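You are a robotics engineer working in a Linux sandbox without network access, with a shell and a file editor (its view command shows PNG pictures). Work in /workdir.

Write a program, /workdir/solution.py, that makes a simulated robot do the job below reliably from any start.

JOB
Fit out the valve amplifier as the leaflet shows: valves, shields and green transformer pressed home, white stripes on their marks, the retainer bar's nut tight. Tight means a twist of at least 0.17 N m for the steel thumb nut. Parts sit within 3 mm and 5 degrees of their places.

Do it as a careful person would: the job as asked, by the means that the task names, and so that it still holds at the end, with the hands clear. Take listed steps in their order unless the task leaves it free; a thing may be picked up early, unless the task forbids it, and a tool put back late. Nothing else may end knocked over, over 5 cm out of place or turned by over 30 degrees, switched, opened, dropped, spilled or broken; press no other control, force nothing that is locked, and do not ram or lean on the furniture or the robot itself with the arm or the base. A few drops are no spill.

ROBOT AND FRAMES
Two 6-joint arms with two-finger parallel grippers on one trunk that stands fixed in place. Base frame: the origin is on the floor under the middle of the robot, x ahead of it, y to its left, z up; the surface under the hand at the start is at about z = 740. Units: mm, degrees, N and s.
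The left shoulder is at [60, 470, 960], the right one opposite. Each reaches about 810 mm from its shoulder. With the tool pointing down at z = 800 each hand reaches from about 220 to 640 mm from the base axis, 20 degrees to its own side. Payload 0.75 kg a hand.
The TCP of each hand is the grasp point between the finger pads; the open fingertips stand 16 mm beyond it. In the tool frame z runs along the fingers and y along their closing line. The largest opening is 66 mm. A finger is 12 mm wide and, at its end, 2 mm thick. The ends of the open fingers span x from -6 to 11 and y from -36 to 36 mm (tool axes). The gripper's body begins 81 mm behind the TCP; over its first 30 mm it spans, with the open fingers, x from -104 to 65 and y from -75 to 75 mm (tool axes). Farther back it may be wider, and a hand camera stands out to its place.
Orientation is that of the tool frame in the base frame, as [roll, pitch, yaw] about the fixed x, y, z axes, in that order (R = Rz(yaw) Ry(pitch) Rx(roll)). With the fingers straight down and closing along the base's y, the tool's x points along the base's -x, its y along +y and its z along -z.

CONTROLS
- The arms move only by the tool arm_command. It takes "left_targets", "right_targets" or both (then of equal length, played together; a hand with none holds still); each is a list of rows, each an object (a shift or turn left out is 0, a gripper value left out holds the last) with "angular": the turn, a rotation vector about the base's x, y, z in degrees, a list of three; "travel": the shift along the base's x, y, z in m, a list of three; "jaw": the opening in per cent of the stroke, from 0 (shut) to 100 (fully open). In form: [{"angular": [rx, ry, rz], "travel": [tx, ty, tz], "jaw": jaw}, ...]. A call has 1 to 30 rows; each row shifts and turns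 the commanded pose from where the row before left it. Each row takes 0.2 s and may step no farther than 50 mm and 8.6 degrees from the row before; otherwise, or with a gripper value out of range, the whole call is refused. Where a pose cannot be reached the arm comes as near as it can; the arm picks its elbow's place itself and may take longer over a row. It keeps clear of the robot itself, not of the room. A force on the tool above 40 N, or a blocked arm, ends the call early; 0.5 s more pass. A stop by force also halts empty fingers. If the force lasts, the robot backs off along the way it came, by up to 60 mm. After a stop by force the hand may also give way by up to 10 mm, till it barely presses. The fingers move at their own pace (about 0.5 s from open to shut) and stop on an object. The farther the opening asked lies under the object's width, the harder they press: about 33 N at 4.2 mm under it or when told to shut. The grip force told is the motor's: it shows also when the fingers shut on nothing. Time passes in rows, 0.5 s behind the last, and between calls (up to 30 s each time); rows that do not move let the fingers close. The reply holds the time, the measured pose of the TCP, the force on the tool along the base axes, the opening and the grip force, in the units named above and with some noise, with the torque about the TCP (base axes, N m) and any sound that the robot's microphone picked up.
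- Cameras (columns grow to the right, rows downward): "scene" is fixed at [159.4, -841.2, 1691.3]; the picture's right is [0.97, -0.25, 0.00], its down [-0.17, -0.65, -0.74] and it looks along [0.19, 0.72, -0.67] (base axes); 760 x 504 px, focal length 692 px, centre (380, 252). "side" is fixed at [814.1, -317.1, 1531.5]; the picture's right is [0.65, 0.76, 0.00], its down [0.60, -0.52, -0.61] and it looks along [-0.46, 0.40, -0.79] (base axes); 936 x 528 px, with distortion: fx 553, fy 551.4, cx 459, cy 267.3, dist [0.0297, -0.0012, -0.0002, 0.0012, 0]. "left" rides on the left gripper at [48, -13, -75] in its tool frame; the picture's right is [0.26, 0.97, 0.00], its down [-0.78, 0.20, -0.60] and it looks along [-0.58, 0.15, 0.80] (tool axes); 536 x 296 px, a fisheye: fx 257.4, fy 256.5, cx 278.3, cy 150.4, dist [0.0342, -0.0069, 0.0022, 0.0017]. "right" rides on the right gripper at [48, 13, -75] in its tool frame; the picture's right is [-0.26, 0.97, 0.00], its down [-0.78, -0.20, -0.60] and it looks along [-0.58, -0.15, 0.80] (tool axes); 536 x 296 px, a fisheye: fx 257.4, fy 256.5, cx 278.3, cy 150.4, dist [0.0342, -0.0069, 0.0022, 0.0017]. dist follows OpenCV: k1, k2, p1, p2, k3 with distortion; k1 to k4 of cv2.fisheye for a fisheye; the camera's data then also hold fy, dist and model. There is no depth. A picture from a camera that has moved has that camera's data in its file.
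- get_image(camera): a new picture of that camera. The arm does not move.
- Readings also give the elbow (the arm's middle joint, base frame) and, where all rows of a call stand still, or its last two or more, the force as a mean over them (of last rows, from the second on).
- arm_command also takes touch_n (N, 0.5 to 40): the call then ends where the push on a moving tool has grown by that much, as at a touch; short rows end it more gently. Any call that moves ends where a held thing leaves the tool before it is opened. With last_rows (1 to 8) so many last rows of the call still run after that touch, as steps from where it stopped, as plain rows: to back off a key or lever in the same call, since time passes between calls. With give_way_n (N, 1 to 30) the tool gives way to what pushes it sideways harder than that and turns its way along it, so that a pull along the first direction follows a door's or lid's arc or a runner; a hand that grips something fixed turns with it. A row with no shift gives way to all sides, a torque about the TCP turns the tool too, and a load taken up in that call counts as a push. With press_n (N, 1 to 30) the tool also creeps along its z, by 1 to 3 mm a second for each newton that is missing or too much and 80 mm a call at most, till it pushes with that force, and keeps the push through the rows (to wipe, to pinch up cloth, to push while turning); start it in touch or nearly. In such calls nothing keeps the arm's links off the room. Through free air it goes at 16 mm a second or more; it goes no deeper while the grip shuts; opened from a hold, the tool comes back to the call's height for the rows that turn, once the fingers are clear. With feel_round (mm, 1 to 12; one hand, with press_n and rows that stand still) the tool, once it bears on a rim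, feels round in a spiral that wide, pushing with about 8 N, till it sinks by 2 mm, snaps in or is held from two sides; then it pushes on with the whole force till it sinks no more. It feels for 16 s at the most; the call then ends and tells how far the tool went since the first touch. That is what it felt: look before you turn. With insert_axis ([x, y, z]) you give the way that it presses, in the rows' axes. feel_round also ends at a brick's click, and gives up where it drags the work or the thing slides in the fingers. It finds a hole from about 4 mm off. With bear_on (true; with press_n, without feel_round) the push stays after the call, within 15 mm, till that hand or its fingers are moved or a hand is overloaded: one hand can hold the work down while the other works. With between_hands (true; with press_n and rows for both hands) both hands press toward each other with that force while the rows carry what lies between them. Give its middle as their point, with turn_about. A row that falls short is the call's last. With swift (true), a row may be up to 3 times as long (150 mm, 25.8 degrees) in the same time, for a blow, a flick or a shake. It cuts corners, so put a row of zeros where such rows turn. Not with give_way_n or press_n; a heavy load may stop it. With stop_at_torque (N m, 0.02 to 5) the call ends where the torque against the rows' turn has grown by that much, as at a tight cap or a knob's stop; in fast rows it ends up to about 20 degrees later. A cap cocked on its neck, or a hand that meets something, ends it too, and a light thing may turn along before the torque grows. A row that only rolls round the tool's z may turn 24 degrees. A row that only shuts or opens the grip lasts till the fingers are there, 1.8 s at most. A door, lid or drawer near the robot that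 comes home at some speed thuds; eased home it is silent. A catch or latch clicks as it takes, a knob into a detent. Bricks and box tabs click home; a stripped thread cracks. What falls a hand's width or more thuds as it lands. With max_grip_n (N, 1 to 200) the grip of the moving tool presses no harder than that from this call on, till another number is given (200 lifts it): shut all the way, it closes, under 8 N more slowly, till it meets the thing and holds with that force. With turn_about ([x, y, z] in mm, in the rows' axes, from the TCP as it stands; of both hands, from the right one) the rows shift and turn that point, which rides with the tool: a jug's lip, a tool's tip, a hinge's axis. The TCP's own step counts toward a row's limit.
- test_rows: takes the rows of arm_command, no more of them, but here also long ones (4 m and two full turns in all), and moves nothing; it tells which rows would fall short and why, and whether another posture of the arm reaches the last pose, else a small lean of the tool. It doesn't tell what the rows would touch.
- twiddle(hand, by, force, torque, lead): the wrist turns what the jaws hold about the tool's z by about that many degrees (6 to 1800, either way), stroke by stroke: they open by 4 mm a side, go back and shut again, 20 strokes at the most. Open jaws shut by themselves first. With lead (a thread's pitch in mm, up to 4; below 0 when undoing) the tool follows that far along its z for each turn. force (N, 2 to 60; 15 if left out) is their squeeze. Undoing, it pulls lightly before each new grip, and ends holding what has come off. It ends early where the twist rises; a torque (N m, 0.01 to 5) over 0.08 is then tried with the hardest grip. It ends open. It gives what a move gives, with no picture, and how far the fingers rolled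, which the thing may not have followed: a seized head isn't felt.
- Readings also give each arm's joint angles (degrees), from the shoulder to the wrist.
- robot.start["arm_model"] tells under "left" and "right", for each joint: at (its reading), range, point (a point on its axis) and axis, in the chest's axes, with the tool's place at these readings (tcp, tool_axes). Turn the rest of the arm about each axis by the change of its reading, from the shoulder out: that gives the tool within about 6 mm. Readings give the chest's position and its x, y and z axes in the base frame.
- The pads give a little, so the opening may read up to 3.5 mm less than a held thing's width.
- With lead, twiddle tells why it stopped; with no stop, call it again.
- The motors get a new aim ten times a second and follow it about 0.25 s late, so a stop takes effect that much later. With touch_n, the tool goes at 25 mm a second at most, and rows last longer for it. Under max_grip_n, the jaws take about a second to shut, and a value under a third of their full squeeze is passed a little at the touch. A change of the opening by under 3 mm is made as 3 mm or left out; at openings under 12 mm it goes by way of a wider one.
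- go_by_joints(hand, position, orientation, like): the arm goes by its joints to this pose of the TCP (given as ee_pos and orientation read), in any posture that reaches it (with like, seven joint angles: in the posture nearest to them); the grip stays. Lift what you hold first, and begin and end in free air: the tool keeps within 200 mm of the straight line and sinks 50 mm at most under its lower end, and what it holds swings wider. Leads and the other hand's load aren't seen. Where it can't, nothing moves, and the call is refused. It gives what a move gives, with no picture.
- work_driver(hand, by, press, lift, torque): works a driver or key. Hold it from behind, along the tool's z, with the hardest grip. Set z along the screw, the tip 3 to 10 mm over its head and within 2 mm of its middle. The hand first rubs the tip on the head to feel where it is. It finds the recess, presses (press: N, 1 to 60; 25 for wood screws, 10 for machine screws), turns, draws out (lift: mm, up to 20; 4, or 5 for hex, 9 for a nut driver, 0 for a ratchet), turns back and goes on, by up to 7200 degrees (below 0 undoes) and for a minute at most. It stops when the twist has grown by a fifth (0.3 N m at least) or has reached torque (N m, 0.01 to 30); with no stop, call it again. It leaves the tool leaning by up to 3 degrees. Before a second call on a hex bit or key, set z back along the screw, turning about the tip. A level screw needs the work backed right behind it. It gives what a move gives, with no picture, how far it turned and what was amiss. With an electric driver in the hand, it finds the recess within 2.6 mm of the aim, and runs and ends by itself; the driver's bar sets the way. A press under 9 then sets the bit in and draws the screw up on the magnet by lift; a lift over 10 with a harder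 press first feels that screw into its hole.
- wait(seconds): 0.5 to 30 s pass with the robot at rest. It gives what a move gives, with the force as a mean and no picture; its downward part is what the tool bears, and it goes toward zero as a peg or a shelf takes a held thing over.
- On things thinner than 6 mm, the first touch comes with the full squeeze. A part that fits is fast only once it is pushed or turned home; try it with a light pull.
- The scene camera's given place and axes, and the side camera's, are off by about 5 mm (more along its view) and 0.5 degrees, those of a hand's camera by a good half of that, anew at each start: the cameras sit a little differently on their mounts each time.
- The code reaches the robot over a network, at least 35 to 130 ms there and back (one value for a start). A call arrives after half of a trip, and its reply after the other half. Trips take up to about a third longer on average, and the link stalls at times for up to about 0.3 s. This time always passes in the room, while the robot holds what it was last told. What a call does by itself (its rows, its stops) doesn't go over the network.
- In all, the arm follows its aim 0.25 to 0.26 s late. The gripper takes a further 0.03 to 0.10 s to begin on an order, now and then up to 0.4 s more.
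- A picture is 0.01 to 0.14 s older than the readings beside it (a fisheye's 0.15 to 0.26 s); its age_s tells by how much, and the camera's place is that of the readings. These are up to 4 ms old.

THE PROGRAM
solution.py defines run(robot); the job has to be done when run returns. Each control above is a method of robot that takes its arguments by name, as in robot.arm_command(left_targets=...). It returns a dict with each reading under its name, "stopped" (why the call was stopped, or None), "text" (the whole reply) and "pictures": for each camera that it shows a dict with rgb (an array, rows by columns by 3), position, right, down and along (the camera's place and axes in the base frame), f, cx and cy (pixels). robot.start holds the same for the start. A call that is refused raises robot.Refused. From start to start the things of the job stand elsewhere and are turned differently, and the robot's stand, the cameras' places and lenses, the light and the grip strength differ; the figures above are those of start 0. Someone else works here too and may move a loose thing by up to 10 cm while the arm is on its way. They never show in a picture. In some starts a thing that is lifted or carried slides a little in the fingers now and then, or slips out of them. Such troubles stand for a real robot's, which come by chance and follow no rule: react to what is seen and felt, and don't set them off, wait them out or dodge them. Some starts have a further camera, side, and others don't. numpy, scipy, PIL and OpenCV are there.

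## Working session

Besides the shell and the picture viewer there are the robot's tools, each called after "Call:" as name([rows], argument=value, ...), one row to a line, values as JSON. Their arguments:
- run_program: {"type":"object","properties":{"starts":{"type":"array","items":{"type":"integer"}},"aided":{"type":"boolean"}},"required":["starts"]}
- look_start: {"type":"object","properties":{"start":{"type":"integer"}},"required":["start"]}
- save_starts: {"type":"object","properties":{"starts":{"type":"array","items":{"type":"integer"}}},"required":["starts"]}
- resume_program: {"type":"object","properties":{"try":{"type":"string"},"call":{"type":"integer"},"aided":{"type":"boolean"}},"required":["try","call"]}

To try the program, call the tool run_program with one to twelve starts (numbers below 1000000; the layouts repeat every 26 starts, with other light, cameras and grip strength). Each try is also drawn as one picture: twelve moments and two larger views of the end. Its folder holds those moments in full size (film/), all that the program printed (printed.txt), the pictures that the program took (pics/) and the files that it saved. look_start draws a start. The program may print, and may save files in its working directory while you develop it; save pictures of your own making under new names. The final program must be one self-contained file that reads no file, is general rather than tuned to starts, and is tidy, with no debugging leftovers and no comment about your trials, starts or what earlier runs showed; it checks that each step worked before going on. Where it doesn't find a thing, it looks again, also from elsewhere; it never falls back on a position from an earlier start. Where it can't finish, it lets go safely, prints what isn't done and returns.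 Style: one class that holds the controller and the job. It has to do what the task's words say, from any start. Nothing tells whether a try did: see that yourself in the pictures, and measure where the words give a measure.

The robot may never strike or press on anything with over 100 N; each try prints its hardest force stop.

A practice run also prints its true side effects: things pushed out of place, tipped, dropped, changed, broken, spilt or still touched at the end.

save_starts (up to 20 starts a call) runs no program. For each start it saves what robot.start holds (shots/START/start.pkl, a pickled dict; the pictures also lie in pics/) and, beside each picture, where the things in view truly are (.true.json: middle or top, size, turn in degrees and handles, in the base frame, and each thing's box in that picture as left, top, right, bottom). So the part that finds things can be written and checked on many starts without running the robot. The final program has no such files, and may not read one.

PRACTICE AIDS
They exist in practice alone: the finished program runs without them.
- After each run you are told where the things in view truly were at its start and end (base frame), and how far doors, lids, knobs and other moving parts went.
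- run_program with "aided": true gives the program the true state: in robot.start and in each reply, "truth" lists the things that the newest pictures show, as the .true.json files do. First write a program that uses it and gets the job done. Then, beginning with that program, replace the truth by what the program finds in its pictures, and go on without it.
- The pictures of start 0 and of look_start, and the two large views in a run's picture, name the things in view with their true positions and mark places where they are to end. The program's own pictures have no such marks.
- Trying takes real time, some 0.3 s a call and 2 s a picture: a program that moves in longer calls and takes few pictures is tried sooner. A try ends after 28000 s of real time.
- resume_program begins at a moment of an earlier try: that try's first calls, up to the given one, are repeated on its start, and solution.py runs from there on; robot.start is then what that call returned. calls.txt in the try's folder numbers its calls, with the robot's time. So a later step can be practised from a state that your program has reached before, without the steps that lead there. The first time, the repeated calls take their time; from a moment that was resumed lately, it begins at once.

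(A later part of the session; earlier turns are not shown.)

```bash
cd /workdir; cat src/75_fit* src/80_job* src/99*
```

```text
    # ---------------------------------------------------------------- putting parts on the amplifier

    def sight_again(self, views):
        """Corrects the amplifier's pose as this hand sees it; once the bar is on, that tells best where the post is."""
        arm, views = views[0].arm, [self.past_load(view) for view in views]
        sighting = self.sight_amp(views, arm.amp, (3.0, 0.7), (7, 3, 2, 1.5))
        if self.filled("bar", POST):
            foot, frame = self.home_pose("bar", POST, sighting.amp if len(views) == 1 else arm.amp)
            fit = self.fit(views, "bar", foot, frame, (5.0, 5.0, 3.0, 1.0, 1.0, 8.0) if len(views) == 1 else (2.0, 2.0, 1.0, 1.0, 1.0, 8.0), (7, 3, 2))
            if fit.share > 0.45:
                arm.amp = (fit.foot - sighting.amp[1] @ np.append(POST, POST_SHOULDER - DECK), sighting.amp[1])
                return
        if sighting.share > 0.45:
            arm.amp = sighting.amp
        elif len(views) == 1:
            self.lost.append(self.amp[0])
            raise Trouble("the amplifier is not where it was")

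    def line_up(self, arm, spot, level):
        """Brings the held part's foot over a spot of the amplifier by sight."""
        part, arm.amp = arm.holds, self.amp
        frame, merit = self.best_turn(arm, *self.home_pose(part.kind, spot), False)
        if merit < -3.0:
            raise Trouble(f"the {NAMES[part.kind]} is held wrongly for its place")
        frame = arm.amp[1].T @ frame

        def over(height):
            return self.hand_for(part, self.on_amp(*spot, level + height, arm.amp), arm.amp[1] @ frame)

        points = self.on_amp(*spot, level) + rings({"bar": (45.0, -35.0), "nut": (30.0, -13.0)}.get(part.kind, (20.0, 0.0)))[::4]
        self.travel(arm, self.vantage(arm, *over(14.0), points, self.solids(part)), rest=2)
        views = [self.inspect(arm)]
        self.sight_again(views)
        self.travel(arm, self.joints_for(arm, *over(14.0)), rest=2)
        self.sight_again(views + [self.inspect(arm)])
        self.move(arm, *over(6.0), 6.0, rest=2)
        self.settle(arm, part.inside[0], self.on_amp(*spot, level + 6.0, arm.amp), 4.0, 2.0)

    def turn_of(self, arm, part, frame):
        """How far the part in this hand is turned about the upright of these axes."""
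        return bearing(frame.T @ self.held_pose(arm, part.inside)[1][:, 0])

    def free_turns(self, arm, part, foot, frame):
        """How far the hand can go round a seated part, either way from where it is."""
        turns = np.arange(-240.0, 241.0, 4.0)
        places, axes = self.hand_for(part, foot, frame @ spin(2, self.turn_of(arm, part, frame) + turns))
        merit = self.rate(arm, part.kind, foot, frame, places, axes, self.solids(part))
        free = merit > min(merit[50:71].max() - 2.5, 2.0, merit[60] - 0.3)
        return -4.0 * np.argmin(np.append(free[59::-1], False)), 4.0 * np.argmin(np.append(free[61:], False))

    def swivel(self, arm, foot, frame, angle, **options):
        """Carries the hand round the axis of the seated part that it holds, bearing on it lightly."""
        part, strain = arm.holds, self.strain(arm, foot, 2.0)
        start, joints, path = self.turn_of(arm, part, frame), arm.joints, []
        count = int(abs(angle) / 6.0) + 1
        for share in np.arange(1, count + 1) / count:
            joints = self.joints_for(arm, *self.hand_for(part, foot, frame @ spin(2, start + share * angle)), joints)
            path.append(joints + strain)
        self.follow(arm, path, rest=2, **options)

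    def regrip(self, arm, foot, frame, angle):
        """Lets a seated part go and takes it again this much farther round."""
        part = arm.holds
        self.put_at(part, foot, frame @ spin(2, self.turn_of(arm, part, frame)))
        self.release(arm)
        part.inside = (part.planned[0], part.planned[1] @ spin(2, bearing(part.planned[1].T @ part.inside[1][:, 0]) - angle))
        self.set_jaw(arm, self.opening_for(arm, part, *self.hand_for(part, foot, part.frame)), 1)
        self.reach_for(arm, part)
        self.clasp(arm, part)
        part.doubt = np.hypot(part.doubt, 0.7)

    def turn_by(self, arm, foot, frame, angle):
        """Turns a seated part, with new grips where the hand runs out of room."""
        part = arm.holds
        for _ in range(16):
            low, high = self.free_turns(arm, part, foot, frame)
            step = np.clip(angle, low - 2.0, high + 2.0)
            if abs(step) < min(abs(angle), 12.0):
                self.regrip(arm, foot, frame, np.clip(-angle - 12.0 * np.sign(angle), low, high))
                continue
            before = self.turn_of(arm, part, frame)
            self.swivel(arm, foot, frame, step)
            angle -= step + wrap(self.turn_of(arm, part, frame) - before - step)
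            if abs(angle) < 0.7:
                return
        raise Trouble(f"there is no room to turn the {NAMES[part.kind]}")

    def face(self, arm, foot, frame, angle):
        """Takes a seated part anew this much farther round, turning it back first as far as the hand lacks room."""
        while abs(angle) > 12.0:
            low, high = self.free_turns(arm, arm.holds, foot, frame)
            if high - low < 12.0:
                raise Trouble(f"there is no room to turn the {NAMES[arm.holds.kind]}")
            back = np.clip(np.clip(angle, low, high) - angle, low, high)
            if abs(back) > 4.0:
                self.swivel(arm, foot, frame, back)
            step = np.clip(angle, low - back, high - back)
            self.regrip(arm, foot, frame, step)
            angle -= step

    def stripe_to_mark(self, arm, foot, frame):
        """Takes a seated part so that the camera sees its stripe squarely, and turns it from there to the mark."""
        part = arm.holds
        for _ in range(8):
            view = self.inspect(arm, False)
            self.read_stripe(part, [view])
            camera, turn = bearing((view.place - part.foot) @ part.frame), self.turn_of(arm, part, frame)
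            if part.doubt < 2.3 and abs(turn) < 1.2:
                return
            if part.doubt < 2.3:
                self.turn_by(arm, foot, frame, -turn)
                part.doubt = min(part.doubt, 2.2)
            elif np.isfinite(part.doubt):
                self.face(arm, foot, frame, -camera)
            else:
                angles = wrap(np.arange(360.0) - camera)
                self.face(arm, foot, frame, angles[np.argmax(ndimage.uniform_filter1d(np.exp(-part.looked), 80, mode="wrap") * (400.0 - np.abs(angles)))])
        raise Trouble(f"the stripe of the {NAMES[part.kind]} could not be brought to its mark")

    def plug_in(self, arm, spot):
        """Seats the held valve or transformer in its socket, turns it to its mark and presses it home."""
        part = arm.holds
        if not part.seat:
            self.line_up(arm, spot, RIM)
            sunk = self.land(arm, part.inside[0], self.on_amp(*spot, RIM, arm.amp), RIM - SHAPES[part.kind].home)
            if sunk < (1.5 if part.kind == "small" else 5.0):
                raise Trouble(f"the {NAMES[part.kind]} did not go into its socket")
            part.seat = spot
        foot = self.spot(arm, part.inside[0])
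        if part.kind in STRIPES and part.others is None:
            self.stripe_to_mark(arm, foot, self.home_pose(part.kind, spot, arm.amp)[1])
        self.touch_down(arm, part.inside[0], foot - 2.0 * UP)
        self.press_home(arm, foot)

    def press_home(self, arm, foot):
        """Presses the seated part till it snaps in; one that was in before and only doubted need not snap."""
        part = arm.holds
        self.press(arm, foot)
        if not part.home:
            if part.others is None:
                raise Trouble(f"the {NAMES[part.kind]} did not snap in")
            self.suspect(part.others)
        self.leave_home(arm, part.seat)

    def leave_home(self, arm, spot):
        part = arm.holds
        part.seat, part.home, part.others = spot, spot, None
        self.put_at(part, *self.home_pose(part.kind, spot))
        self.release(arm)

    def cover(self, arm, spot):
        """Lowers the held shield over a small valve and presses it onto the socket."""
        part, shoulder = arm.holds, SHAPES["small"].home + SHAPES["small"].height - 5.5
        if not part.seat:
            self.line_up(arm, spot, shoulder + 3.0)
            point, axes, rim = part.inside[0], self.tool_pose(arm)[1], self.on_amp(*spot, RIM, arm.amp)
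            self.aim_over(arm, point, self.on_amp(*spot, shoulder, arm.amp))
            if self.touch_down(arm, point, self.on_amp(*spot, shoulder - 2.0, arm.amp), False) > 1.5 or not self.lower(arm, point, rim + 2.0 * UP, axes):
                raise Trouble("the shield does not slide down over its valve")
            self.settle(arm, point, rim + 3.5 * UP, 0.6, 2.5)
            if self.touch_down(arm, point, rim - 8.0 * UP) > 4.5 and not self.seek(arm, point, rim, 2.8):
                raise Trouble("the shield does not go over its socket")
            part.seat = spot
            self.touch_down(arm, point, rim - 10.0 * UP)
            if not self.filled("small", spot):
                raise Trouble("a small valve popped out under its shield")
        self.press_home(arm, self.spot(arm, part.inside[0]))

    def onto_post(self, arm, depth):
        """Lines the hole of the held part up with the post and lets it sink this far."""
        part = arm.holds
        self.line_up(arm, POST, POST_TOP)
        if self.land(arm, part.inside[0], self.on_amp(*POST, POST_TOP, arm.amp), depth) < 3.5:
            raise Trouble(f"the {NAMES[part.kind]} did not go onto the post")

    def lay_bar(self, arm, spot):
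        """Lowers the bar over the post till it lies on the post's shoulder and the large valves."""
        self.onto_post(arm, 12.0)
        home, point = self.home_pose("bar", spot, arm.amp)[0], arm.holds.inside[0]
        if self.touch_down(arm, point, home - 2.0 * UP) > 4.5 and not self.seek(arm, point, home, 2.0):
            raise Trouble("the retainer bar does not come down on the valves")
        self.leave_home(arm, spot)

    def stroke(self, arm, foot, frame, angle):
        """Turns the nut by a stroke; tells whether the twist stopped it."""
        try:
            self.swivel(arm, foot, frame, angle, stop_at_torque=TIGHT)
        except Trouble:
            if "torque" not in (self.reply["stopped"] or ""):
                raise
            return True
        return False

    def screw_on(self, arm, spot):
        """Sets the nut on the post and turns it down, stroke by stroke, till the twist stops it twice running."""
        part = arm.holds
        if not part.seat:
            self.onto_post(arm, 9.0)
            part.seat = spot
        foot, frame, stops = self.spot(arm, part.inside[0]), arm.amp[1], 0
        while part.turned < 2.0 * 360.0 * NUT_RUN / PITCH:
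            low, high = self.free_turns(arm, part, foot, frame)
            if high - low < 12.0:
                raise Trouble("there is no room to turn the thumb nut")
            if low > -20.0:
                self.regrip(arm, foot, frame, min(high, 150.0 + low))
                low -= min(high, 150.0 + low)
            before = self.turn_of(arm, part, frame)
            stops = stops + 1 if self.stroke(arm, foot, frame, low) else 0
            turn = abs(wrap(self.turn_of(arm, part, frame) - before))
            if stops > 1 and turn < 15.0 and part.turned > 180.0 * NUT_RUN / PITCH:
                self.leave_home(arm, spot)
                return
            part.turned += max(turn, 10.0)
            foot = foot - UP * PITCH * turn / 360.0 * (part.turned < 360.0 * NUT_RUN / PITCH)
        raise Trouble("the thumb nut does not get tight")

    # ---------------------------------------------------------------- the job

    def take_stock(self, views):
        """Finds the bench, the fixtures and the parts in the views of a survey."""
        self.find_bench(views)
        self.find_fixtures(views)
        self.find_loose(views)
        self.back = max([self.back] + [part.foot[0] + SHAPES[part.kind].radius + 20.0 for part in self.parts])
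        for bar in self.loose("bar"):
            self.fixtures.append(np.array([*bar.foot[:2], bearing(bar.frame[:, 0]), 20.0, 24.0, 0.0, TABLE + 20.0]))
        self.failures = dict.fromkeys(self.steps(), 0)

    def steps(self):
        """The places to fill, in the leaflet's order; where that is free, the awkward ones first."""
        valves = self.in_order([(kind, spot) for kind, spots in SOCKETS.items() for spot in spots])
        return valves + self.in_order([("shield", spot) for spot in SOCKETS["small"]], valves) + [("bar", POST), ("nut", POST)]

    def filled(self, kind, spot):
        return any(part.kind == kind and part.home == spot for part in self.parts)

    def advance(self, kind, spot):
        """Carries one part: to its place, or out of harm's way."""
        if self.lost or not any(part.kind == kind and part.seat in (None, spot) for part in self.parts):
            self.look_again()
        arm = next((arm for arm in self.arms.values() if arm.holds), None)
        if arm is None:
            move = self.next_move(kind, spot)
            if move.merit < -3.0:
                raise Trouble(f"neither hand can take the {NAMES[kind]} to its place")
            arm = move.arm
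            move.part.tried.append((arm, move.axes))
            self.take(move)
            if move.aside or not move.part.seat:
                self.lift(arm)
            if move.aside:
                return self.set_down(arm, *move.aside)
        elif arm.holds.kind != kind or arm.holds.misses % 2 == 0:
            return self.put_away(arm)
        arm.holds.misses += 1
        return {"shield": self.cover, "bar": self.lay_bar, "nut": self.screw_on}.get(kind, self.plug_in)(arm, spot)

    def recover(self):
        """Gets the hands into free air after a step has gone wrong; a part that is fast is left where it is."""
        for arm in self.arms.values():
            part, height = arm.holds, self.tool_pose(arm)[0][2]
            if part and part.seat and (part.home or part.turned or part.others is not None):
                self.release(arm)
            elif part and height < 950.0:
                self.lift(arm)
            elif height < 950.0:
                self.rise(arm, min(height + 80.0, 960.0))

    def work(self):
        """Fills place after place; a step that goes wrong is tried again, or later where the order is free."""
        troubled = False
        for _ in range(80):
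            left = [step for step in self.failures if not self.filled(*step)]
            step = min(left, key=lambda step: (STAGES[step[0]], self.failures[step] // 3), default=None)
            if step is None or self.failures[step] >= 9:
                return
            try:
                if troubled:
                    self.recover()
                troubled = False
                self.advance(*step)
            except (Trouble, self.robot.Refused) as trouble:
                print(f"{NAMES[step[0]]}: {trouble}")
                self.failures[step], troubled = self.failures[step] + 1, True

    def withdraw(self):
        """Puts down what the hands still hold and takes them clear."""
        for attempt in range(3):
            try:
                self.recover()
                for arm in self.arms.values():
                    if arm.holds and attempt < 2:
                        self.put_away(arm)
                    self.retire(arm)
                return
            except (Trouble, self.robot.Refused) as trouble:
                print(trouble)

    def run(self):
        try:
            self.take_stock(self.survey())
            self.work()
        except (Trouble, self.robot.Refused) as trouble:
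            print(trouble)
        self.withdraw()
        left = {kind: count - sum(part.kind == kind and bool(part.home) for part in self.parts) for kind, count in COUNTS.items()}
        left = ", ".join(f"{count} {NAMES[kind]}" for kind, count in left.items() if count)
        print(f"Not fitted: {left}." if left else "The amplifier is fitted out.")
def run(robot):
    Fitter(robot).run()
```

```bash
cd /workdir/dev; cat e18.py harness.py lib.py ed.py vw.py build.py
```

```text
def checkpoint(robot):
    import glob, re
    t = robot.start['t']; best = None
    for p in sorted(glob.glob(f'/workdir/runs/*_start{here()}/printed.txt'), reverse=True):
        for name, call, tt in re.findall(r'dump (\S+) call (\d+) t (\S+)', open(p).read()):
            if abs(float(tt) - t) < .051: return load(robot, os.path.dirname(p) + f'/{name}.pkl')
def run(robot):
    watch(); t0 = time.time()
    if robot.start['t'] > 1:
        F, d = checkpoint(robot); upgrade(F)
        if not F.parts: F.take_stock(d['views'])
        if not F.failures: F.failures = dict.fromkeys(d['steps'], 0)
        F.failures = dict.fromkeys(F.failures, 0)
        del d
    else:
        F = Fitter(Spy(robot)); Log.quiet = True; views = F.survey(); dump(F, 'survey', views=views); Log.quiet = False; Log.views = []
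        F.take_stock(views); del views
    try:
        F.work()
    except Exception:
        traceback.print_exc()
    dump(F, f'm{Log.k}', views=Log.views)
    F.withdraw()
    print('END', {k: v for k, v in F.failures.items() if v}, 'left', [s for s in F.failures if not F.filled(*s)], 'real %.0f cpu %.0f' % (time.time() - t0, time.process_time()))
import pickle, time, traceback, os
np.set_printoptions(precision=2, suppress=True, linewidth=170)
class Spy:
    def __init__(s, robot, first=0):
        s.r = robot; s.start = robot.start; s.Refused = robot.Refused; s.n = first; s.log = []; s.trace = None; s.truth = robot.start.get('truth')
    def __getattr__(s, name):
        def call(**kw):
            o = getattr(s.r, name)(**kw); s.n += 1
            if 'heard' in o.get('text', ''): print('   HEARD', s.n, [l for l in o['text'].split('\n') if 'heard' in l])
            if o.get('stopped') and 'torque' not in o['stopped']: print('   STOPPED', s.n, o['stopped'][:90])
            if s.trace and name == 'arm_command': s.trace(o)
            if o.get('truth'): s.truth = o['truth']
            s.log.append((s.n, name, kw, {k: v for k, v in o.items() if k != 'pictures'}))
            return o
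        return call
def slim(F, views):
    for v in views:
        v.layers = {}
def dump(F, name, **extra):
    d = {k: v for k, v in F.__dict__.items() if k != 'robot'}
    class P(pickle.Pickler):
        def reducer_override(self, o):
            if type(o) is Record and hasattr(o, 'layers'):
                st = dict(o.__dict__); st['layers'] = {}; st['rgb'] = np.clip(o.rgb, 0, 255).astype(np.uint8)
                return Record, (), st
            return NotImplemented
    P(open(name + '.pkl', 'wb')).dump(dict(state=d, call=F.robot.n, log=F.robot.log, **extra)); F.robot.log = []
    print('dump', name, 'call', F.robot.n, 't', F.reply['t'])
def load(robot, path):
    d = pickle.load(open(path, 'rb')); F = Fitter.__new__(Fitter); F.__dict__.update(d['state']); F.robot = Spy(robot, d['call'])
    F.outlines = {}
    if not hasattr(F, 'field'): F.field = np.full(FIELD_SIZE, 99.0, np.float32)
    for a in F.arms.values():
        if not hasattr(a, 'aim'): a.aim = a.joints + a.lead; a.slid = np.zeros(6)
    for v in list(d.get('views', [])) + [s.view for s in F.sightings]:
        if v.rgb is not None: v.rgb = np.clip(np.rint(v.rgb), 0, 255).astype(np.uint8)
    return F, d
def truth_things(s):
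    import glob, json
    th = {}
    for f in glob.glob(f'/workdir/shots/{s%26}/pics/*.true.json'):
        for t in json.load(open(f))['things']: th[(t['name'], tuple(t['centre']))] = t
    return list(th.values())
def from_truth(F, s):
    th = truth_things(s); a = [t for t in th if t['name'] == 'valve amplifier'][0]
    off = F.on_amp(0, 1, DECK)[:2] - a['centre'][:2]; F.parts = []; F.fixtures = []; F.body = F.body_cloud(); F.back = 680.
    for t in th:
        k = {'large valve': 'large', 'small valve': 'small', 'green transformer': 'green', 'valve shield': 'shield', 'steel thumb nut': 'nut', 'retainer bar': 'bar'}.get(t['name'])
        c = np.array(t['centre'], float) + [*off, 0]; z = t['size']
        if k and k != 'bar': F.parts.append(Record(kind=k, c=c, t=t, solid=np.array([*c[:2], 0, 0, 0, z[0] / 2 if t['tilt'] < 45 else 30, t['foot_top_z'][1]])))
        elif k: F.parts.append(Record(kind=k, c=c, t=t, solid=np.array([*c[:2], t['yaw'], z[0] / 2, z[1] / 2, 0, t['foot_top_z'][1]])))
        elif t['name'] != 'valve amplifier': F.fixtures.append(np.array([*c[:2], t['yaw'], z[0] / 2, z[1] / 2, 0, t['foot_top_z'][1]]))
def recal(F):
    old = F.sightings; F.sightings = []
    for g in old: F.add_sighting(F.sight_amp(g.view, F.amp, (4, 2), (4, 2, 1.5)))
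    F.calibrate(); F.calibrate()
def near(F, x, y): return min(F.parts, key=lambda p: np.hypot(p.c[0] - x, p.c[1] - y))
def closeup(F, arm, target, turn, lean, dist, off=22):
    target = np.array(target, float); axes = attitude(bearing(target - arm.shoulder) + turn, lean)
    for d in np.arange(dist, 300, 8.):
        place = target - axes @ (d * np.array([-np.sin(np.radians(off)), 0, np.cos(np.radians(off))]) + (48, 0, -75))
        if F.inverse(arm, place, axes)[1] < 580 and F.clearance(arm, place, axes, arm.gap, F.solids(arm.holds), arm.holds and arm.holds.cloud) > 12:
            return F.joints_for(arm, place, axes)
def show(F, arm, tag=''):
    p, A = F.tool_pose(arm); r = F.reply; s = arm.side
    extra = [l for l in r['text'].split('\n') if not any(k in l for k in ('_ee_pos', '_orientation', '_force', '_torque', '_gripper', 'joint angles', '_elbow', 'chest', 'mean force', 'joints allow', 'stopped in')) and not l.startswith('t:')]
    print(f'{tag:10s} #{F.robot.n} t{r["t"]:.1f} pad', p + A @ PAD, 'lean %.1f roll %.1f head %.1f' % (np.degrees(np.arccos(-A[2, 2])), np.degrees(A[2, 1]), bearing(A[:, 1]) - 90), 'F', np.array(r[s + '_force']), 'tq %.1f %.1f Tz %.2f Tt %.2f' % (*tq_of(F, arm)[1:3], r[s + '_torque'][2], r[s + '_torque'] @ A[:, 2]), 'gap', arm.gap, r[s + '_gripper_force'], r['stopped'] or '', ' | '.join(extra))
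def at(point, axes): return np.array(point, float) - axes @ PAD, axes
def lead_for(F, arm, force, point, joints=None):
    joints = arm.joints if joints is None else joints
    _, _, pts, dirs = F.forward(arm, joints + F.offsets(arm, joints))
    tq = np.sum(dirs * np.cross(point - pts, force), axis=1) / 1000
    return tq / STIFFNESS + np.clip(tq / STIFFNESS * 3, -FRICTION, FRICTION)
def tru(F, name):
    F.robot.get_image(camera='side')
    c = min((F.tool_pose(a)[0] for a in F.arms.values()), key=lambda p: p[2])
    for t in sorted([t for t in F.robot.truth if name in t['name']], key=lambda t: np.linalg.norm(t['centre'] - c))[:1]: print('   truth', t['name'], t['centre'], t['yaw'], t['tilt'], t['foot_top_z'])
def cloud_for(arm, F, c, r, z0, z1):
    p, A = F.tool_pose(arm); pts = np.vstack([F.circle((c[0], c[1], z), r, 8)[0] for z in np.linspace(z0, z1, 5)]); return (pts - p) @ A
def slopes_of(F, arm, point):
    _, _, pts, dirs = F.forward(arm, arm.joints + F.offsets(arm, arm.joints))
    return np.radians(np.cross(dirs, point - pts).T)
def fine_change(F, arm, point, shift):
    S = slopes_of(F, arm, point) * (1, 1, 0, 1, 1, 0)
    return np.linalg.solve(S.T @ S + np.diag([0.05, 0.05, 1, 0.2, 0.05, 1]), S.T @ shift)
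def bear(F, arm, point, base, force):
    tq = np.degrees(slopes_of(F, arm, point)).T @ (-UP * force) / 1000
    return base + tq / STIFFNESS + FRICTION * (0, 1, 0, 0, 0, 0)
def true_of(F, name, c):
    F.robot.get_image(camera='side')
    return sorted([t for t in F.robot.truth if name in t['name']], key=lambda t: np.linalg.norm(np.array(t['centre'][:2]) - c[:2]))[0]
def xpick(F, arm, p, heading, lean, h, gap, views, r):
    c = p.c[:2]; A = attitude(heading, lean); foot, top = p.t['foot_top_z']
    F.travel(arm, F.joints_for(arm, *at([*c, top + 30], A))); F.set_jaw(arm, gap)
    F.move(arm, *at([*c, foot + h], A)); F.settle(arm, PAD, np.array([*c, foot + h])); show(F, arm, 'at'); views.append(F.look(arm))
    F.set_jaw(arm, 0); show(F, arm, 'shut'); views.append(F.look(arm))
    p.cloud = cloud_for(arm, F, c, r, foot, top); arm.holds = p; h = F.spot(arm)[2] - foot
    F.move(arm, *at([*c, foot + h + 60], A)); show(F, arm, 'up'); views.append(F.look(arm))
    return h
def xseek(F, arm, s, G, drop=2.5, calls=8, force=2.5, grow=1.2, r0=1.0):
    base = arm.joints + fine_change(F, arm, s, G - F.spot(arm) - 2.5 * UP)
    F.send(arm, [bear(F, arm, s, base, 1.5)], rest=2); out = [F.spot(arm) - G]; k = 0
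    while F.spot(arm)[2] > G[2] - drop and k < calls:
        aims = []
        for u in np.arange(4 * k, 4 * k + 4) + 1:
            ch = fine_change(F, arm, s, (r0 + u / 12 * grow) * compass(np.array(u * 30.)))
            aims.append(bear(F, arm, s, base, force) + ch + np.sign(ch) * FRICTION * (1, 0, 0, 1, 1, 0) * .7)
        F.send(arm, aims); k += 1; out.append(F.spot(arm) - G)
    print('   seek', *[o.round(1) for o in out])
def xpress(F, arm, s, name, forces=(4, 8, 12, 15, 18, 21, 24, 27, 30)):
    base = arm.joints.copy()
    for f in forces:
        F.send(arm, [bear(F, arm, s, base, f)], rest=2); show(F, arm, f'f{f}')
        if 'heard' in F.reply['text'] or F.reply['stopped']: break
    tru(F, name)
    F.send(arm, [arm.joints], rest=2); show(F, arm, 'relax')
def parts_from_truth(F):
    for p in F.parts:
        t = p.t; p.frame = spin(2, t['yaw']); p.foot = np.array([*p.c[:2], t['foot_top_z'][0]]); p.solid = F.solid_of(p.kind, p.foot, p.frame); p.home = None
def xmove(F, p, foot, frame, views, skip=()):
    so = F.solids(p); src = F.grip_tables(p.kind, p.foot, p.frame, so)
    so2 = F.solids(p, *skip); so2 = so2[(np.hypot(*(so2[:, :2] - foot[:2]).T) > 2) | (so2[:, 6] < 803) | (p.kind == 'bar')]
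    dst = F.grip_tables(p.kind, foot, frame, so2); m = F.best_move(src, dst); arm = m.arm; sh = SHAPES[p.kind]
    i, j = m.source.merit[m.index].argmax(), m.target.merit[m.index].argmax()
    P, A = m.source.places[m.index][i], m.source.axes[m.index][i]; P2, A2 = m.target.places[m.index][j], m.target.axes[m.index][j]
    print(p.kind, arm.side, 'merit %.1f' % m.merit, sh.grips[m.index[0]], LEANS[m.index[1]], bearing(A[:, 1]) - 90, bearing(A2[:, 1]) - 90)
    pad = np.array([PAD[0], 0, sh.depth])
    F.travel(arm, F.joints_for(arm, *F.raised(arm, F.joints_for(arm, P, A), P[2] + sh.height - sh.grips[m.index[0]][1] + 30))); F.set_jaw(arm, 2 * sh.radius + 16); views.append(F.look(arm))
    F.move(arm, P + 6 * UP, A); F.settle(arm, pad, P + A @ pad); show(F, arm, 'at'); views.append(F.look(arm))
    F.set_jaw(arm, 0); show(F, arm, 'shut'); views.append(F.look(arm))
    P, A1 = F.tool_pose(arm); p.cloud = (p.foot + F.cloud_of(p.kind) @ p.frame.T - P) @ A1; arm.holds = p
    p.infoot = (p.foot - P) @ A1; p.infoot[1] = 0
    F.move(arm, *F.raised(arm, arm.joints, P[2] + 50)); views.append(F.look(arm))
    return arm, A2
def xhover(F, arm, p, goal, A, views, name, up=25):
    F.travel(arm, F.joints_for(arm, goal + up * UP - A @ p.infoot, A), rest=2); views.append(F.look(arm))
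    F.move(arm, goal + 4 * UP - A @ p.infoot, A); F.settle(arm, p.infoot, goal + 3 * UP, 0.4); show(F, arm, 'near'); views.append(F.look(arm)); tru(F, name)
    return F.spot(arm) - 3 * UP
def xdone(F, arm, p, foot, frame, views, name):
    F.set_jaw(arm, 2 * SHAPES[p.kind].radius + 12); arm.holds = None; p.foot, p.frame = foot, frame; p.solid = F.solid_of(p.kind, foot, frame); views.append(F.look(arm))
    F.move(arm, *F.raised(arm, arm.joints, p.solid[6] + 40)); tru(F, name); views.append(F.look(arm))
def orbit(F, arm, centre, angle, step=5., rise=0., start=None):
    joints = arm.joints if start is None else start; P, A = F.tool_pose(arm, joints); path = []
    n = int(abs(angle) / step) + 1
    for u in np.arange(1, n + 1) / n:
        R = spin(2, angle * u); joints = F.joints_for(arm, centre + R @ (P - centre) + UP * rise * u, R @ A, joints); path.append(joints)
    return path
def xset(F, arm, p, foot, A, views, name):
    G = xhover(F, arm, p, foot, A, views, name)
    for k in range(4):
        pass; show(F, arm, 'down')
        if F.spot(arm)[2] < G[2] + .7: break
    tru(F, name); F.send(arm, [arm.joints]); xdone(F, arm, p, foot, np.eye(3), views, name)
def xinsert(F, arm, p, q, A, views, name, press=True):
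    s = F.on_amp(*q, RIM + 1); G = xhover(F, arm, p, s, A, views, name)
    xseek(F, arm, s, G); show(F, arm, 'sought'); tru(F, name); views.append(F.look(arm))
    if press: xpress(F, arm, s, name)

def tracer(F, arm):
    def t(o):
        keep = (arm.joints, F.reply); F.take_readings(o); show(F, arm, '  .'); arm.joints, F.reply = keep
    F.robot.trace = t

def tq_of(F, arm):
    P, A, pts, dirs = F.forward(arm, arm.joints); r = F.reply
    return -np.sum(dirs * (np.array(r[arm.side + '_torque']) + np.cross(P - 200 * A[:, 2] - pts, r[arm.side + '_force']) / 1000), 1)


def fmt(x, n=1): return np.array2string(np.round(np.asarray(x, float), n), separator=',').replace(' ', '')
class Log:
    depth = 0; views = []; quiet = False; nut = False; k = 0; cap = 5
def watch():
    def hook(name, after, before=None):
        f = getattr(Fitter, name)
        def g(self, *a, **k):
            n = getattr(self.robot, 'n', 0); st = before(self, *a, **k) if before else None
            try: r = f(self, *a, **k)
            except Trouble as e: print(f'  {name} raised: {e}'); raise
            m = after(self, r, st, *a, **k)
            if m and not Log.quiet: print(f'  #{self.robot.n} {name}({self.robot.n - n}) {m}')
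            return r
        setattr(Fitter, name, g)
    def look(F, r, st, arm): Log.views.append(r); r.tag = len(Log.views) - 1; r.held = None
    hook('look', look)
    def nm(F, r, st, kind, spot):
        ax = r.part.frame.T @ r.axes
        return f'==== {kind} {spot}: {r.part.kind} at {fmt(r.part.foot, 0)} {r.arm.side} merit {r.merit:.1f} lean {np.degrees(np.arctan2(np.cross(ax[:, 1], UP) @ ax[:, 2], -ax[2, 2])):.0f} head {bearing(r.axes[:, 1]) - 90:.0f} h {((r.place + r.axes @ PAD - r.part.foot) @ r.part.frame)[2]:.0f} aside {r.aside and fmt(r.aside[0], 0)} t {F.reply["t"]:.0f}'
    hook('next_move', nm)
    def cf(F, r, st, part, views, steps):
        views[-1].held = (part.kind, part.foot, part.frame)
        return f'v{views[-1].tag} score {part.score:.2f} moved {fmt(part.foot - st)} z {part.foot[2]:.1f} tilt {fmt(np.degrees(part.frame[:2, 2]))}'
    hook('confirm', cf, lambda F, part, views, steps: part.foot)
    def fit(F, r, st, *a, **k): Log.fit0 = getattr(Log, 'fit', r); Log.fit = r
    hook('fit', fit)
    def ins(F, r, st, arm, carried=True):
        p = arm.holds; r.held = (p.kind, p.foot, p.frame)
        return f'v{r.tag} share {Log.fit0.share:.2f}/{Log.fit.share:.2f} change {fmt((Log.fit0 if carried else Log.fit).change[:5])} gap {arm.gap}' + (f' SLIP {fmt(p.gripped[0] - st[0])}' if p.gripped is not st else '')
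    hook('inspect', ins, lambda F, arm, *a: arm.holds.gripped)
    hook('read_stripe', lambda F, r, st, part, *a: part.kind in STRIPES and f'doubt {part.doubt:.1f} dir {bearing(part.frame[:, 0]):.1f} true {tdir(F, part)}')
    def sa(F, r, st, *a, **k): Log.sight = r
    hook('sight_amp', sa)
    def sg(F, r, st, views):
        r = views[-1].amp = views[-1].arm.amp
        return f'fit {Log.fit.share:.2f} share {Log.sight.share:.2f} n {Log.sight.count} off {fmt(r[0] - F.amp[0])} {fmt(untwist(r[1] @ F.amp[1].T))}' + err(F, views[-1].arm, r)
    def err(F, arm, amp):
        p = arm.holds; T = F.robot.truth
        if not T or not p: return ''
        a = [t for t in T if t['name'] == 'valve amplifier']; foot, frame = F.held_pose(arm); c = foot + frame[:, 2] * SHAPES[p.kind].height / 2
        q = sorted([t for t in T if NAMES[p.kind].split()[0] in t['name']], key=lambda t: np.linalg.norm(t['centre'] - c))
        if not a or not q: return ''
        a, q = a[0], q[0]; tr = spin(2, -a['yaw']) @ (np.array(q['centre']) - [*a['centre'][:2], DECK]) + (0, 1, 0); es = (c - amp[0]) @ amp[1]
        return f' | true-est (tool x,y,z) {fmt((amp[1] @ (tr - es)) @ spin(2, bearing(F.tool_pose(arm)[1][:, 1]) - 90))} tilt {q["tilt"]} est {fmt(np.degrees((amp[1].T @ frame)[:2, 2]))}'
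    hook('sight_again', sg)
    def se(F, r, st, arm, point, goal, within=1.2, height=1.8):
        m = F.spot(arm, point) - goal
        if np.hypot(*m[:2]) > within or abs(m[2]) > height: return 'MISS ' + fmt(m)
    hook('settle', se)
    hook('touch_down', lambda F, r, st, arm, point, goal, *a: fmt(F.spot(arm, point) - goal))
    hook('regrip', lambda F, r, st, arm, foot, frame, angle: f'{angle:.0f} gap {arm.gap}')
    hook('aim_over', lambda F, r, st, arm, point, goal: fmt(F.spot(arm, point) - goal))
    hook('seek', lambda F, r, st, arm, point, goal, *a: f'{r} {fmt(F.spot(arm, point) - goal)}')
    hook('lower', lambda F, r, st, arm, point, goal, *a: not r and f'{r} {fmt(F.spot(arm, point) - goal)}')
    hook('press', lambda F, r, st, arm, goal: f'{bool(arm.holds.home)} {fmt(F.spot(arm, arm.holds.inside[0]) - goal)} turn {F.turn_of(arm, arm.holds, F.home_pose(arm.holds.kind, arm.holds.seat, arm.amp)[1]):.1f} from {st:.1f}', lambda F, arm, goal: F.turn_of(arm, arm.holds, F.home_pose(arm.holds.kind, arm.holds.seat, arm.amp)[1]))
    def sw(F, r, st, arm, foot, frame, angle, **k):
        m = f'{angle:.1f} turn {F.turn_of(arm, arm.holds, frame):.1f} off {fmt(F.spot(arm, arm.holds.inside[0]) - foot)} Tz {F.reply[arm.side + "_torque"][2]:.2f}'
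        if arm.holds.kind == 'nut' and F.robot.truth and Log.nut:
            F.robot.get_image(camera='side'); m += ' ' + ' '.join(f"{t['name'][:9]} {fmt(t['centre'], 0)} {t['yaw']}" for t in F.robot.truth if t['name'][:5] in ('steel', 'retai') or 'valve ampl' in t['name']) + ' large ' + str([t['centre'][2] for t in F.robot.truth if 'large' in t['name']])
        return m
    hook('swivel', sw)
    def pre(F, kind, spot):
        if sum(F.failures.values()) > Log.cap: raise RuntimeError('cap')
        dump(F, f'm{Log.k}', views=Log.views); Log.views = []; Log.k += 1
    def state(F, r, st, kind, spot):
        return 'state ' + ' '.join(f"{t['name'][:2] + t['name'].split()[-1][:2]}:{t['centre'][2]:.0f}" + (f"/{t['yaw']:.0f}" if t['name'][:2] in ('la', 'gr', 're') or 'ampl' in t['name'] else '') + (f"~{t['tilt']}" if t['tilt'] else '') for t in F.robot.truth or [] if t['centre'][2] > 815 and t['name'][:5] in ('large', 'small', 'green', 'valve', 'retai', 'steel'))
    hook('advance', state, pre)
    hook('look_again', lambda F, r, st: ' '.join(f'{p.kind}{fmt(p.foot, 0)}{p.score:.2f}' for p in F.loose()))
    hook('take_stock', lambda F, r, st, views: ' '.join(f'{p.kind}{fmt(p.foot, 0)}{p.score:.2f}' for p in F.loose()))
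    sus = Fitter.suspect
    Fitter.suspect = staticmethod(lambda parts: (print('   SUSPECTS', [(p.kind, p.seat) for p in parts]), sus(parts)))
    hook('stroke', lambda F, r, st, arm, foot, frame, angle: r and f'STOP {F.reply["stopped"]} turned {wrap(F.turn_of(arm, arm.holds, frame) - st):.0f} ' + sw(F, r, st, arm, foot, frame, angle), lambda F, arm, foot, frame, angle: F.turn_of(arm, arm.holds, frame))
def tdir(F, p):
    q = sorted([t for t in F.robot.truth or [] if NAMES[p.kind].split()[0] in t['name']], key=lambda t: np.linalg.norm(t['centre'] - p.foot - 30 * UP))
    return q and (wrap(q[0]['yaw'] - 90), q[0]['tilt'])
def upgrade(F):
    for k, v in dict(lost=[], rounds=0, failures={}).items(): F.__dict__.setdefault(k, v)
    F.pops = []
    for p in F.parts:
        if not hasattr(p, 'doubt'): p.doubt = 5. if p.stripe_known else np.inf
        for k, v in dict(seat=p.home, others=None, turned=0., tried=[]).items(): p.__dict__.setdefault(k, v)
    for a in F.arms.values():
        a.__dict__.setdefault('amp', F.amp)
        if not hasattr(a, 'view'): a.view = [s.view for s in F.sightings if s.view.arm is a][-1]
def here():
    return int(os.getcwd().split('start')[-1].split('_')[0])
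import sys,os,pickle,time,json,glob
sys.path.insert(0,os.path.dirname(os.path.abspath(__file__)))
import build
open('/tmp/core_%d.py'%os.getpid(),'w').write(build.core())
exec(compile(build.core(),'/tmp/core_%d.py'%os.getpid(),'exec'))
from mont import mont
np.set_printoptions(precision=2, suppress=True, linewidth=170)
class Fake:
    Refused=Exception
    def __init__(s,start): s.start=start
def things(s):
    th={}
    for f in glob.glob(f'/workdir/shots/{s%26}/pics/*.true.json'):
        for t in json.load(open(f))['things']: th[(t['name'],tuple(t['centre']))]=t
    return list(th.values())
def draw(view,pts,col=(0,255,255),im=None,k=3):
    if im is None: im=cv2.resize(np.clip(view.rgb,0,255).astype(np.uint8),None,fx=k,fy=k,interpolation=cv2.INTER_CUBIC)
    for p in np.reshape(pts,(-1,2)):
        if np.all(np.abs(p)<5000): cv2.circle(im,tuple(np.rint((p+.5)*k-.5).astype(int).tolist()),1,col,-1)
    return im
exec(open(os.path.dirname(os.path.abspath(__file__))+'/harness.py').read())
def get(path):
    F,d=load(Fake({}),path); return F,d
def slab(views,O,U,W,ur,vr,res,grid=10,gamma=.65):
    uu,vv=np.meshgrid(np.arange(*ur,res),np.arange(vr[1],vr[0],-res)); P=np.array(O,float)+uu[...,None]*U+vv[...,None]*W; ims=[]
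    for v in views:
        uv=Fitter.project(v,P).astype(np.float32); ims.append(cv2.remap(v.rgb,uv[...,0],uv[...,1],cv2.INTER_CUBIC))
    im=(255*np.clip(np.median(ims,0)/255,0,1)**gamma).astype(np.uint8).copy()
    if not grid: return im
    for g in range(int(np.ceil(ur[0]/grid))*grid,int(ur[1]),grid):
        x=int(round((g-ur[0])/res)); cv2.putText(im,str(g),(x-8,12),0,.3,(0,255,255))
        for g2 in range(int(np.ceil(vr[0]/grid))*grid,int(vr[1]),grid): cv2.circle(im,(x,int(round((vr[1]-g2)/res))),1,(0,255,255),-1)
    for g in range(int(np.ceil(vr[0]/grid))*grid,int(vr[1]),grid): cv2.putText(im,str(g),(1,int(round((vr[1]-g)/res))+3),0,.3,(0,255,255))
    return im
def sideview(v,P,w,zr,res,z0=740,**k):
    d=np.r_[P[:2],0]-v.place; U=unit(np.array([d[1],-d[0],0])); return slab([v],[P[0],P[1],z0],U,UP,(-w,w),zr,res,**k)
def save(im,path='/tmp/m.png'): cv2.imwrite(path,np.ascontiguousarray(im[...,::-1]))

KIND={'large valve': 'large', 'small valve': 'small', 'green transformer': 'green', 'valve shield': 'shield', 'steel thumb nut': 'nut', 'retainer bar': 'bar', 'valve rack':'rack','wooden rest':'rest'}
SURV=sorted(glob.glob('/workdir/runs/03[12]_start*/survey.pkl'),key=lambda p:int(p.split('start')[1].split('/')[0]))
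def sno(p): return int(p.split('start')[1].split('/')[0])
def truth_in(F,s):
    th=things(s); a=[t for t in th if t['name']=='valve amplifier'][0]; dy=wrap(bearing(F.amp[1][:,0])-a['yaw']); R=spin(2,dy*.5); out=[]
    for t in th:
        if t['name'] in KIND:
            c=F.on_amp(0,1,0)*(1,1,0)+R@(np.array(t['centre'],float)-[*a['centre'][:2],0]); out.append(Record(kind=KIND[t['name']],c=c,t=t))
    return out
def overlay(v,kind,foot,frame,k=4,pad=14,gamma=.7,pose=None):
    place=v.place
    E=Fitter.outline(kind,(place-foot)@frame); uv=np.vstack([Fitter.project(v,foot+p[x]@frame.T) for p,_,_,x in E])
    im=cv2.resize((255*np.clip(v.rgb/235,0,1)**gamma).astype(np.uint8),None,fx=k,fy=k,interpolation=cv2.INTER_CUBIC); draw(v,uv,(255,0,255),im,k)
    a=np.clip(uv.min(0)-pad,0,None).astype(int)*k; b=np.clip(uv.max(0)+pad,20,None).astype(int)*k
    return im[min(a[1],im.shape[0]-8):b[1],min(a[0],im.shape[1]-8):b[0]]
def crops(F,V,c,n=5,half=55,size=260):
    c=np.array(c,float); L=[]
    for v in V:
        uv=F.project(v,c[None]); 
        if F.sample(F.layer(v,'open'),uv)[0]>.99: L.append((np.linalg.norm(c-v.place),v))
    out=[]
    for d,v in sorted(L,key=lambda e:e[0])[:n]:
        e=unit(c-v.place); U=unit(np.cross(e,[1,0,0.01])); W=np.cross(U,e)
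        out.append(slab([Record(**{**v.__dict__,'rgb':v.rgb.astype(np.float32)})],c,U,W,(-half,half),(-half,half),2*half/size,grid=0,gamma=.75))
    return out
def sub(path, old, new):
    path='/workdir/'+path; s=open(path).read(); assert s.count(old)==1, (path, s.count(old), old); open(path,'w').write(s.replace(old,new,1))
def fn(path, name, new):
    """replace a whole method"""
    import re
    path='/workdir/'+path; s=open(path).read()
    m=re.search(r'^(    @staticmethod\n)?    def '+name+r'\(.*?(?=^    def |^    @static|^    # ---|\Z)', s, re.S|re.M); assert m, name
    tail='\n' if m.end()<len(s) and new.strip() else ''
    open(path,'w').write(s[:m.start()]+(new.strip('\n')+'\n' if new.strip() else '')+tail+s[m.end():])
from lib import *
def pic(F,v,k=2,ov=True):
    im=cv2.resize((255*np.clip(v.rgb/240,0,1)**.75).astype(np.uint8),None,fx=k,fy=k,interpolation=cv2.INTER_CUBIC)
    if ov and getattr(v,'held',None):
        kind,foot,frame=v.held; E=Fitter.outline(kind,(v.place-foot)@frame); draw(v,np.vstack([Fitter.project(v,foot+p[x]@frame.T) for p,_,_,x in E]),(255,0,255),im,k)
    if ov and getattr(v,'amp',None):
        E=F.amp_outline((v.place-v.amp[0])@v.amp[1]); draw(v,Fitter.project(v,v.amp[0]+np.vstack([e[0] for e in E])@v.amp[1].T),(0,255,255),im,k)
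    return im
if __name__=='__main__':
    F,d=get(glob.glob('/workdir/runs/'+sys.argv[1]+'.pkl')[0]); V=d['views']; idx=[int(a) for a in sys.argv[3:]] or range(len(V))
    mont([pic(F,V[i]) for i in idx],'/tmp/m.png',int(sys.argv[2]),min(1,1.75/int(sys.argv[2])),list(idx))
import glob,sys,os
root=os.path.dirname(os.path.abspath(__file__))+'/..'
def core(): return ''.join(open(f).read() for f in sorted(glob.glob(root+'/src/[0-8]*.py')))
if __name__=='__main__':
    tail=open(root+'/dev/harness.py').read()+''.join(open(f).read() for f in sys.argv[1:]) if len(sys.argv)>1 else open(root+'/src/99_run.py').read()
    open(root+'/solution.py','w').write(core().rstrip()+'\n\n\n'+tail)
    compile(open(root+'/solution.py').read(),'solution.py','exec')
```

```bash
cd /workdir/dev; ls -lt | head; cat t15.py; echo ------; cat t14.py; echo -----; cat feas3.py
```

```text
total 36440
-rw-r--r-- 1 agent agent     1389 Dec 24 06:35 why.py
-rw-r--r-- 1 agent agent     3467 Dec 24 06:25 feas3.py
-rw-r--r-- 1 agent agent    18492 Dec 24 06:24 harness.py
-rw-r--r-- 1 agent agent     1165 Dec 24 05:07 e18.py
-rw-r--r-- 1 agent agent      910 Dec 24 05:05 tr4.py
-rw-r--r-- 1 agent agent      759 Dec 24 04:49 e17.py
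-rw-r--r-- 1 agent agent     1912 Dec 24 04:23 cmdfit3.py
-rw-r--r-- 1 agent agent     1719 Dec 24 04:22 cmdfit2.py
-rw-r--r-- 1 agent agent     2783 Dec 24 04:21 cmdfit.py
from lib import *
def stats(paths):
    R={s:[] for s in SIDES}
    for p in paths:
        F,d=get(p); upgrade(F); prev={}
        for n,name,kw,r in d.get('log',[]):
            if name!='arm_command': continue
            F.take_readings(r)
            for s in SIDES:
                a=F.arms[s]
                if s in prev and s+'_targets' in kw:
                    dq=a.joints-prev[s]; rows=kw[s+'_targets']
                    R[s].append((*dq,*(tq_of(F,a)/STIFFNESS),len(rows),F.levers(a,a.joints)[0]+.55,a.gap<35 and r[s+'_gripper_force']>10))
                prev[s]=a.joints.copy()
    for s in SIDES:
        X=np.array(R[s])
        if not len(X): continue
        for j,nm in enumerate(('base','shoulder','elbow','roll','pitch','turn')):
            m=(X[:,12]<8)
            up=X[m&(X[:,j]>.35),6+j]; dn=X[m&(X[:,j]<-.35),6+j]; st=X[np.abs(X[:,j])<.08,6+j]
            q=lambda v:fmt(np.percentile(v,[10,50,90]),2) if len(v) else ''
            print(s,nm,'+',q(up),len(up),'-',q(dn),len(dn),'stuck',fmt(np.percentile(st,[2,10,90,98]),2) if len(st) else '')
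stats(sorted(glob.glob('/workdir/runs/037_start0/m*.pkl')))
print([ 'log' in pickle.load(open(p,'rb')) for p in SURV[:1]])
------
from lib import *
for m in ('m1','m2','m3','m4','m5','m6','m7','m8','m9','m10','m11','m12'):
    F,d=get(f'/workdir/runs/037_start0/{m}.pkl'); V=d['views']; F0,_=get(f'/workdir/runs/037_start0/m{int(m[1:])-1}.pkl'); upgrade(F0)
    kind,foot,frame=V[0].held; p=min([p for p in F0.parts if p.kind==kind],key=lambda p:np.linalg.norm(p.foot-foot)); s=p.foot
    F0.confirm(p,V[:1],5); a=p.foot; sc=p.score
    if len(V)>1: F0.confirm(p,V[:2],0); F0.read_stripe(p,V[:2],F0.solids(p))
    print(m,kind,fmt(s),fmt(a),fmt(p.foot),'old',fmt(V[min(1,len(V)-1)].held[1]),'score %.2f %.2f'%(sc,p.score),fmt(np.degrees(p.frame[:2,2])), '%.1f %.1f'%(bearing(p.frame[:,0]),p.doubt))
-----
from lib import *
DIRS={(1,555):65,(4,323):106,(6,611):-10,(6,406):2,(6,394):-51,(14,389):-23,(15,382):38,(17,530):-83,(18,338):150}
def world(s,flip=False):
    F,d=get('/workdir/runs/031_start0/survey.pkl'); F.parts=[]; upgrade(F); F.sightings=[]; F.field[:]=99
    for a in F.arms.values(): a.error[:]=0
    th=things(s); a=[t for t in th if t['name']=='valve amplifier'][0]
    F.amp=(np.array([*a['centre'][:2],DECK])-spin(2,a['yaw'])@(0,1,0),spin(2,a['yaw'])); F.fixtures=[]
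    for t in th:
        k=KIND.get(t['name']); c=np.array(t['centre'],float); z=t['size']
        if k in SHAPES:
            fr=spin(2,t['yaw']-90*(k in STRIPES)) if t['tilt']<45 else spin(2,DIRS[s,int(c[0])]+180*flip)@spin(1,90)
            p=F.new_part(k,c-fr[:,2]*SHAPES[k].height/2,fr,1.); p.doubt=3. if k in STRIPES else np.inf; F.parts.append(p)
        elif k=='rest': F.fixtures.append(np.array([*c[:2],t['yaw'],z[0]/2,z[1]/2,0,TABLE+20]))
        elif t['name']!='valve amplifier': F.fixtures.append(np.array([*c[:2],t['yaw'],z[0]/2,z[1]/2,0,t['foot_top_z'][1]]))
    if not any(t['name']=='valve rack' for t in th) or not any(t['name']=='wooden rest' for t in th):
        sv=[p for p in SURV if sno(p)==s]
        if sv:
            G,d=get(sv[0]); G.parts=[]; G.fixtures=[]; G.find_bench(d['views']); G.find_fixtures(d['views']); dy=wrap(bearing(G.amp[1][:,0])-a['yaw'])
            if not any(t['name']=='valve rack' for t in th):
                for r in G.fixtures: r[:2]+=(F.amp[0]-G.amp[0])[:2]; F.fixtures.append(r)
        b=F.loose('bar')[0]; F.fixtures.append(np.array([*b.foot[:2], bearing(b.frame[:, 0]), 20.0, 24.0, 0.0, TABLE + 20.0]))
    P=np.array([p.foot for p in F.parts]); F.middle=(P[:,1].min()+P[:,1].max())/2; F.back=P[:,0].max()+45; F.front=237 if P[:,0].min()<310 else 290
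    return F
def plot(F,k=1.3):
    im=np.full((int(520*k),int(600*k),3),255,np.uint8)
    px=lambda p:(int((F.middle+300-p[1])*k),int((720-p[0])*k))
    for r in F.solids():
        R=spin(2,r[2])[:2,:2]; pts=np.array([px(r[:2]+R@(np.array([sx*r[3],sy*r[4]])+r[5]*compass(np.array(a))[:2])) for sx,sy,a0 in ((1,1,0),(-1,1,90),(-1,-1,180),(1,-1,270)) for a in np.arange(a0,a0+91.,30)])
        cv2.polylines(im,[pts],True,(0,0,0))
    for p in F.parts:
        cv2.putText(im,p.kind[:2],px(p.foot),0,.45,(200,0,0)); cv2.line(im,px(p.foot),px(p.foot+p.frame[:,2]*56),(0,0,255))
    cv2.line(im,px((F.front,-900)),px((F.front,900)),(0,160,0))
    return im
def simulate(F):
    out=[]; worst=99
    for k,q in F.steps():
        if not F.loose(k): out.append(k+' none'); continue
        for _ in range(8):
            m=F.next_move(k,q); p=m.part
            if m.merit<-50: out.append('STUCK '+p.kind); worst=-99; F.put_at(p,*F.home_pose(k,q)); p.home=p.seat=q; break
            ax=p.frame.T@m.axes; lean=np.degrees(np.arctan2(np.cross(ax[:, 1], UP) @ ax[:, 2], -ax[2, 2]))
            out.append('%s%s%s%s %.0f/%.0f'%('>' if m.aside else '',p.kind[:2],'_'*int(p.frame[2,2]<.7),m.arm.side[0].upper()+'_'*bool(m.aside and m.aside[1][2,2]<.7),m.merit,lean)); worst=min(worst,m.merit)
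            F.put_at(p,*(m.aside or F.home_pose(k,q))); p.moves+=1
            if not m.aside: p.home=p.seat=q; break
    return worst,out
if __name__=='__main__':
  for s in map(int,sys.argv[1:]):
    t0=time.process_time(); F=world(s%100,s>=100); worst,out=simulate(F)
    print(s,'%.0fs yaw%.0f WORST %.1f'%(time.process_time()-t0,bearing(F.amp[1][:,0]),worst),' | '.join(out),flush=True)
```

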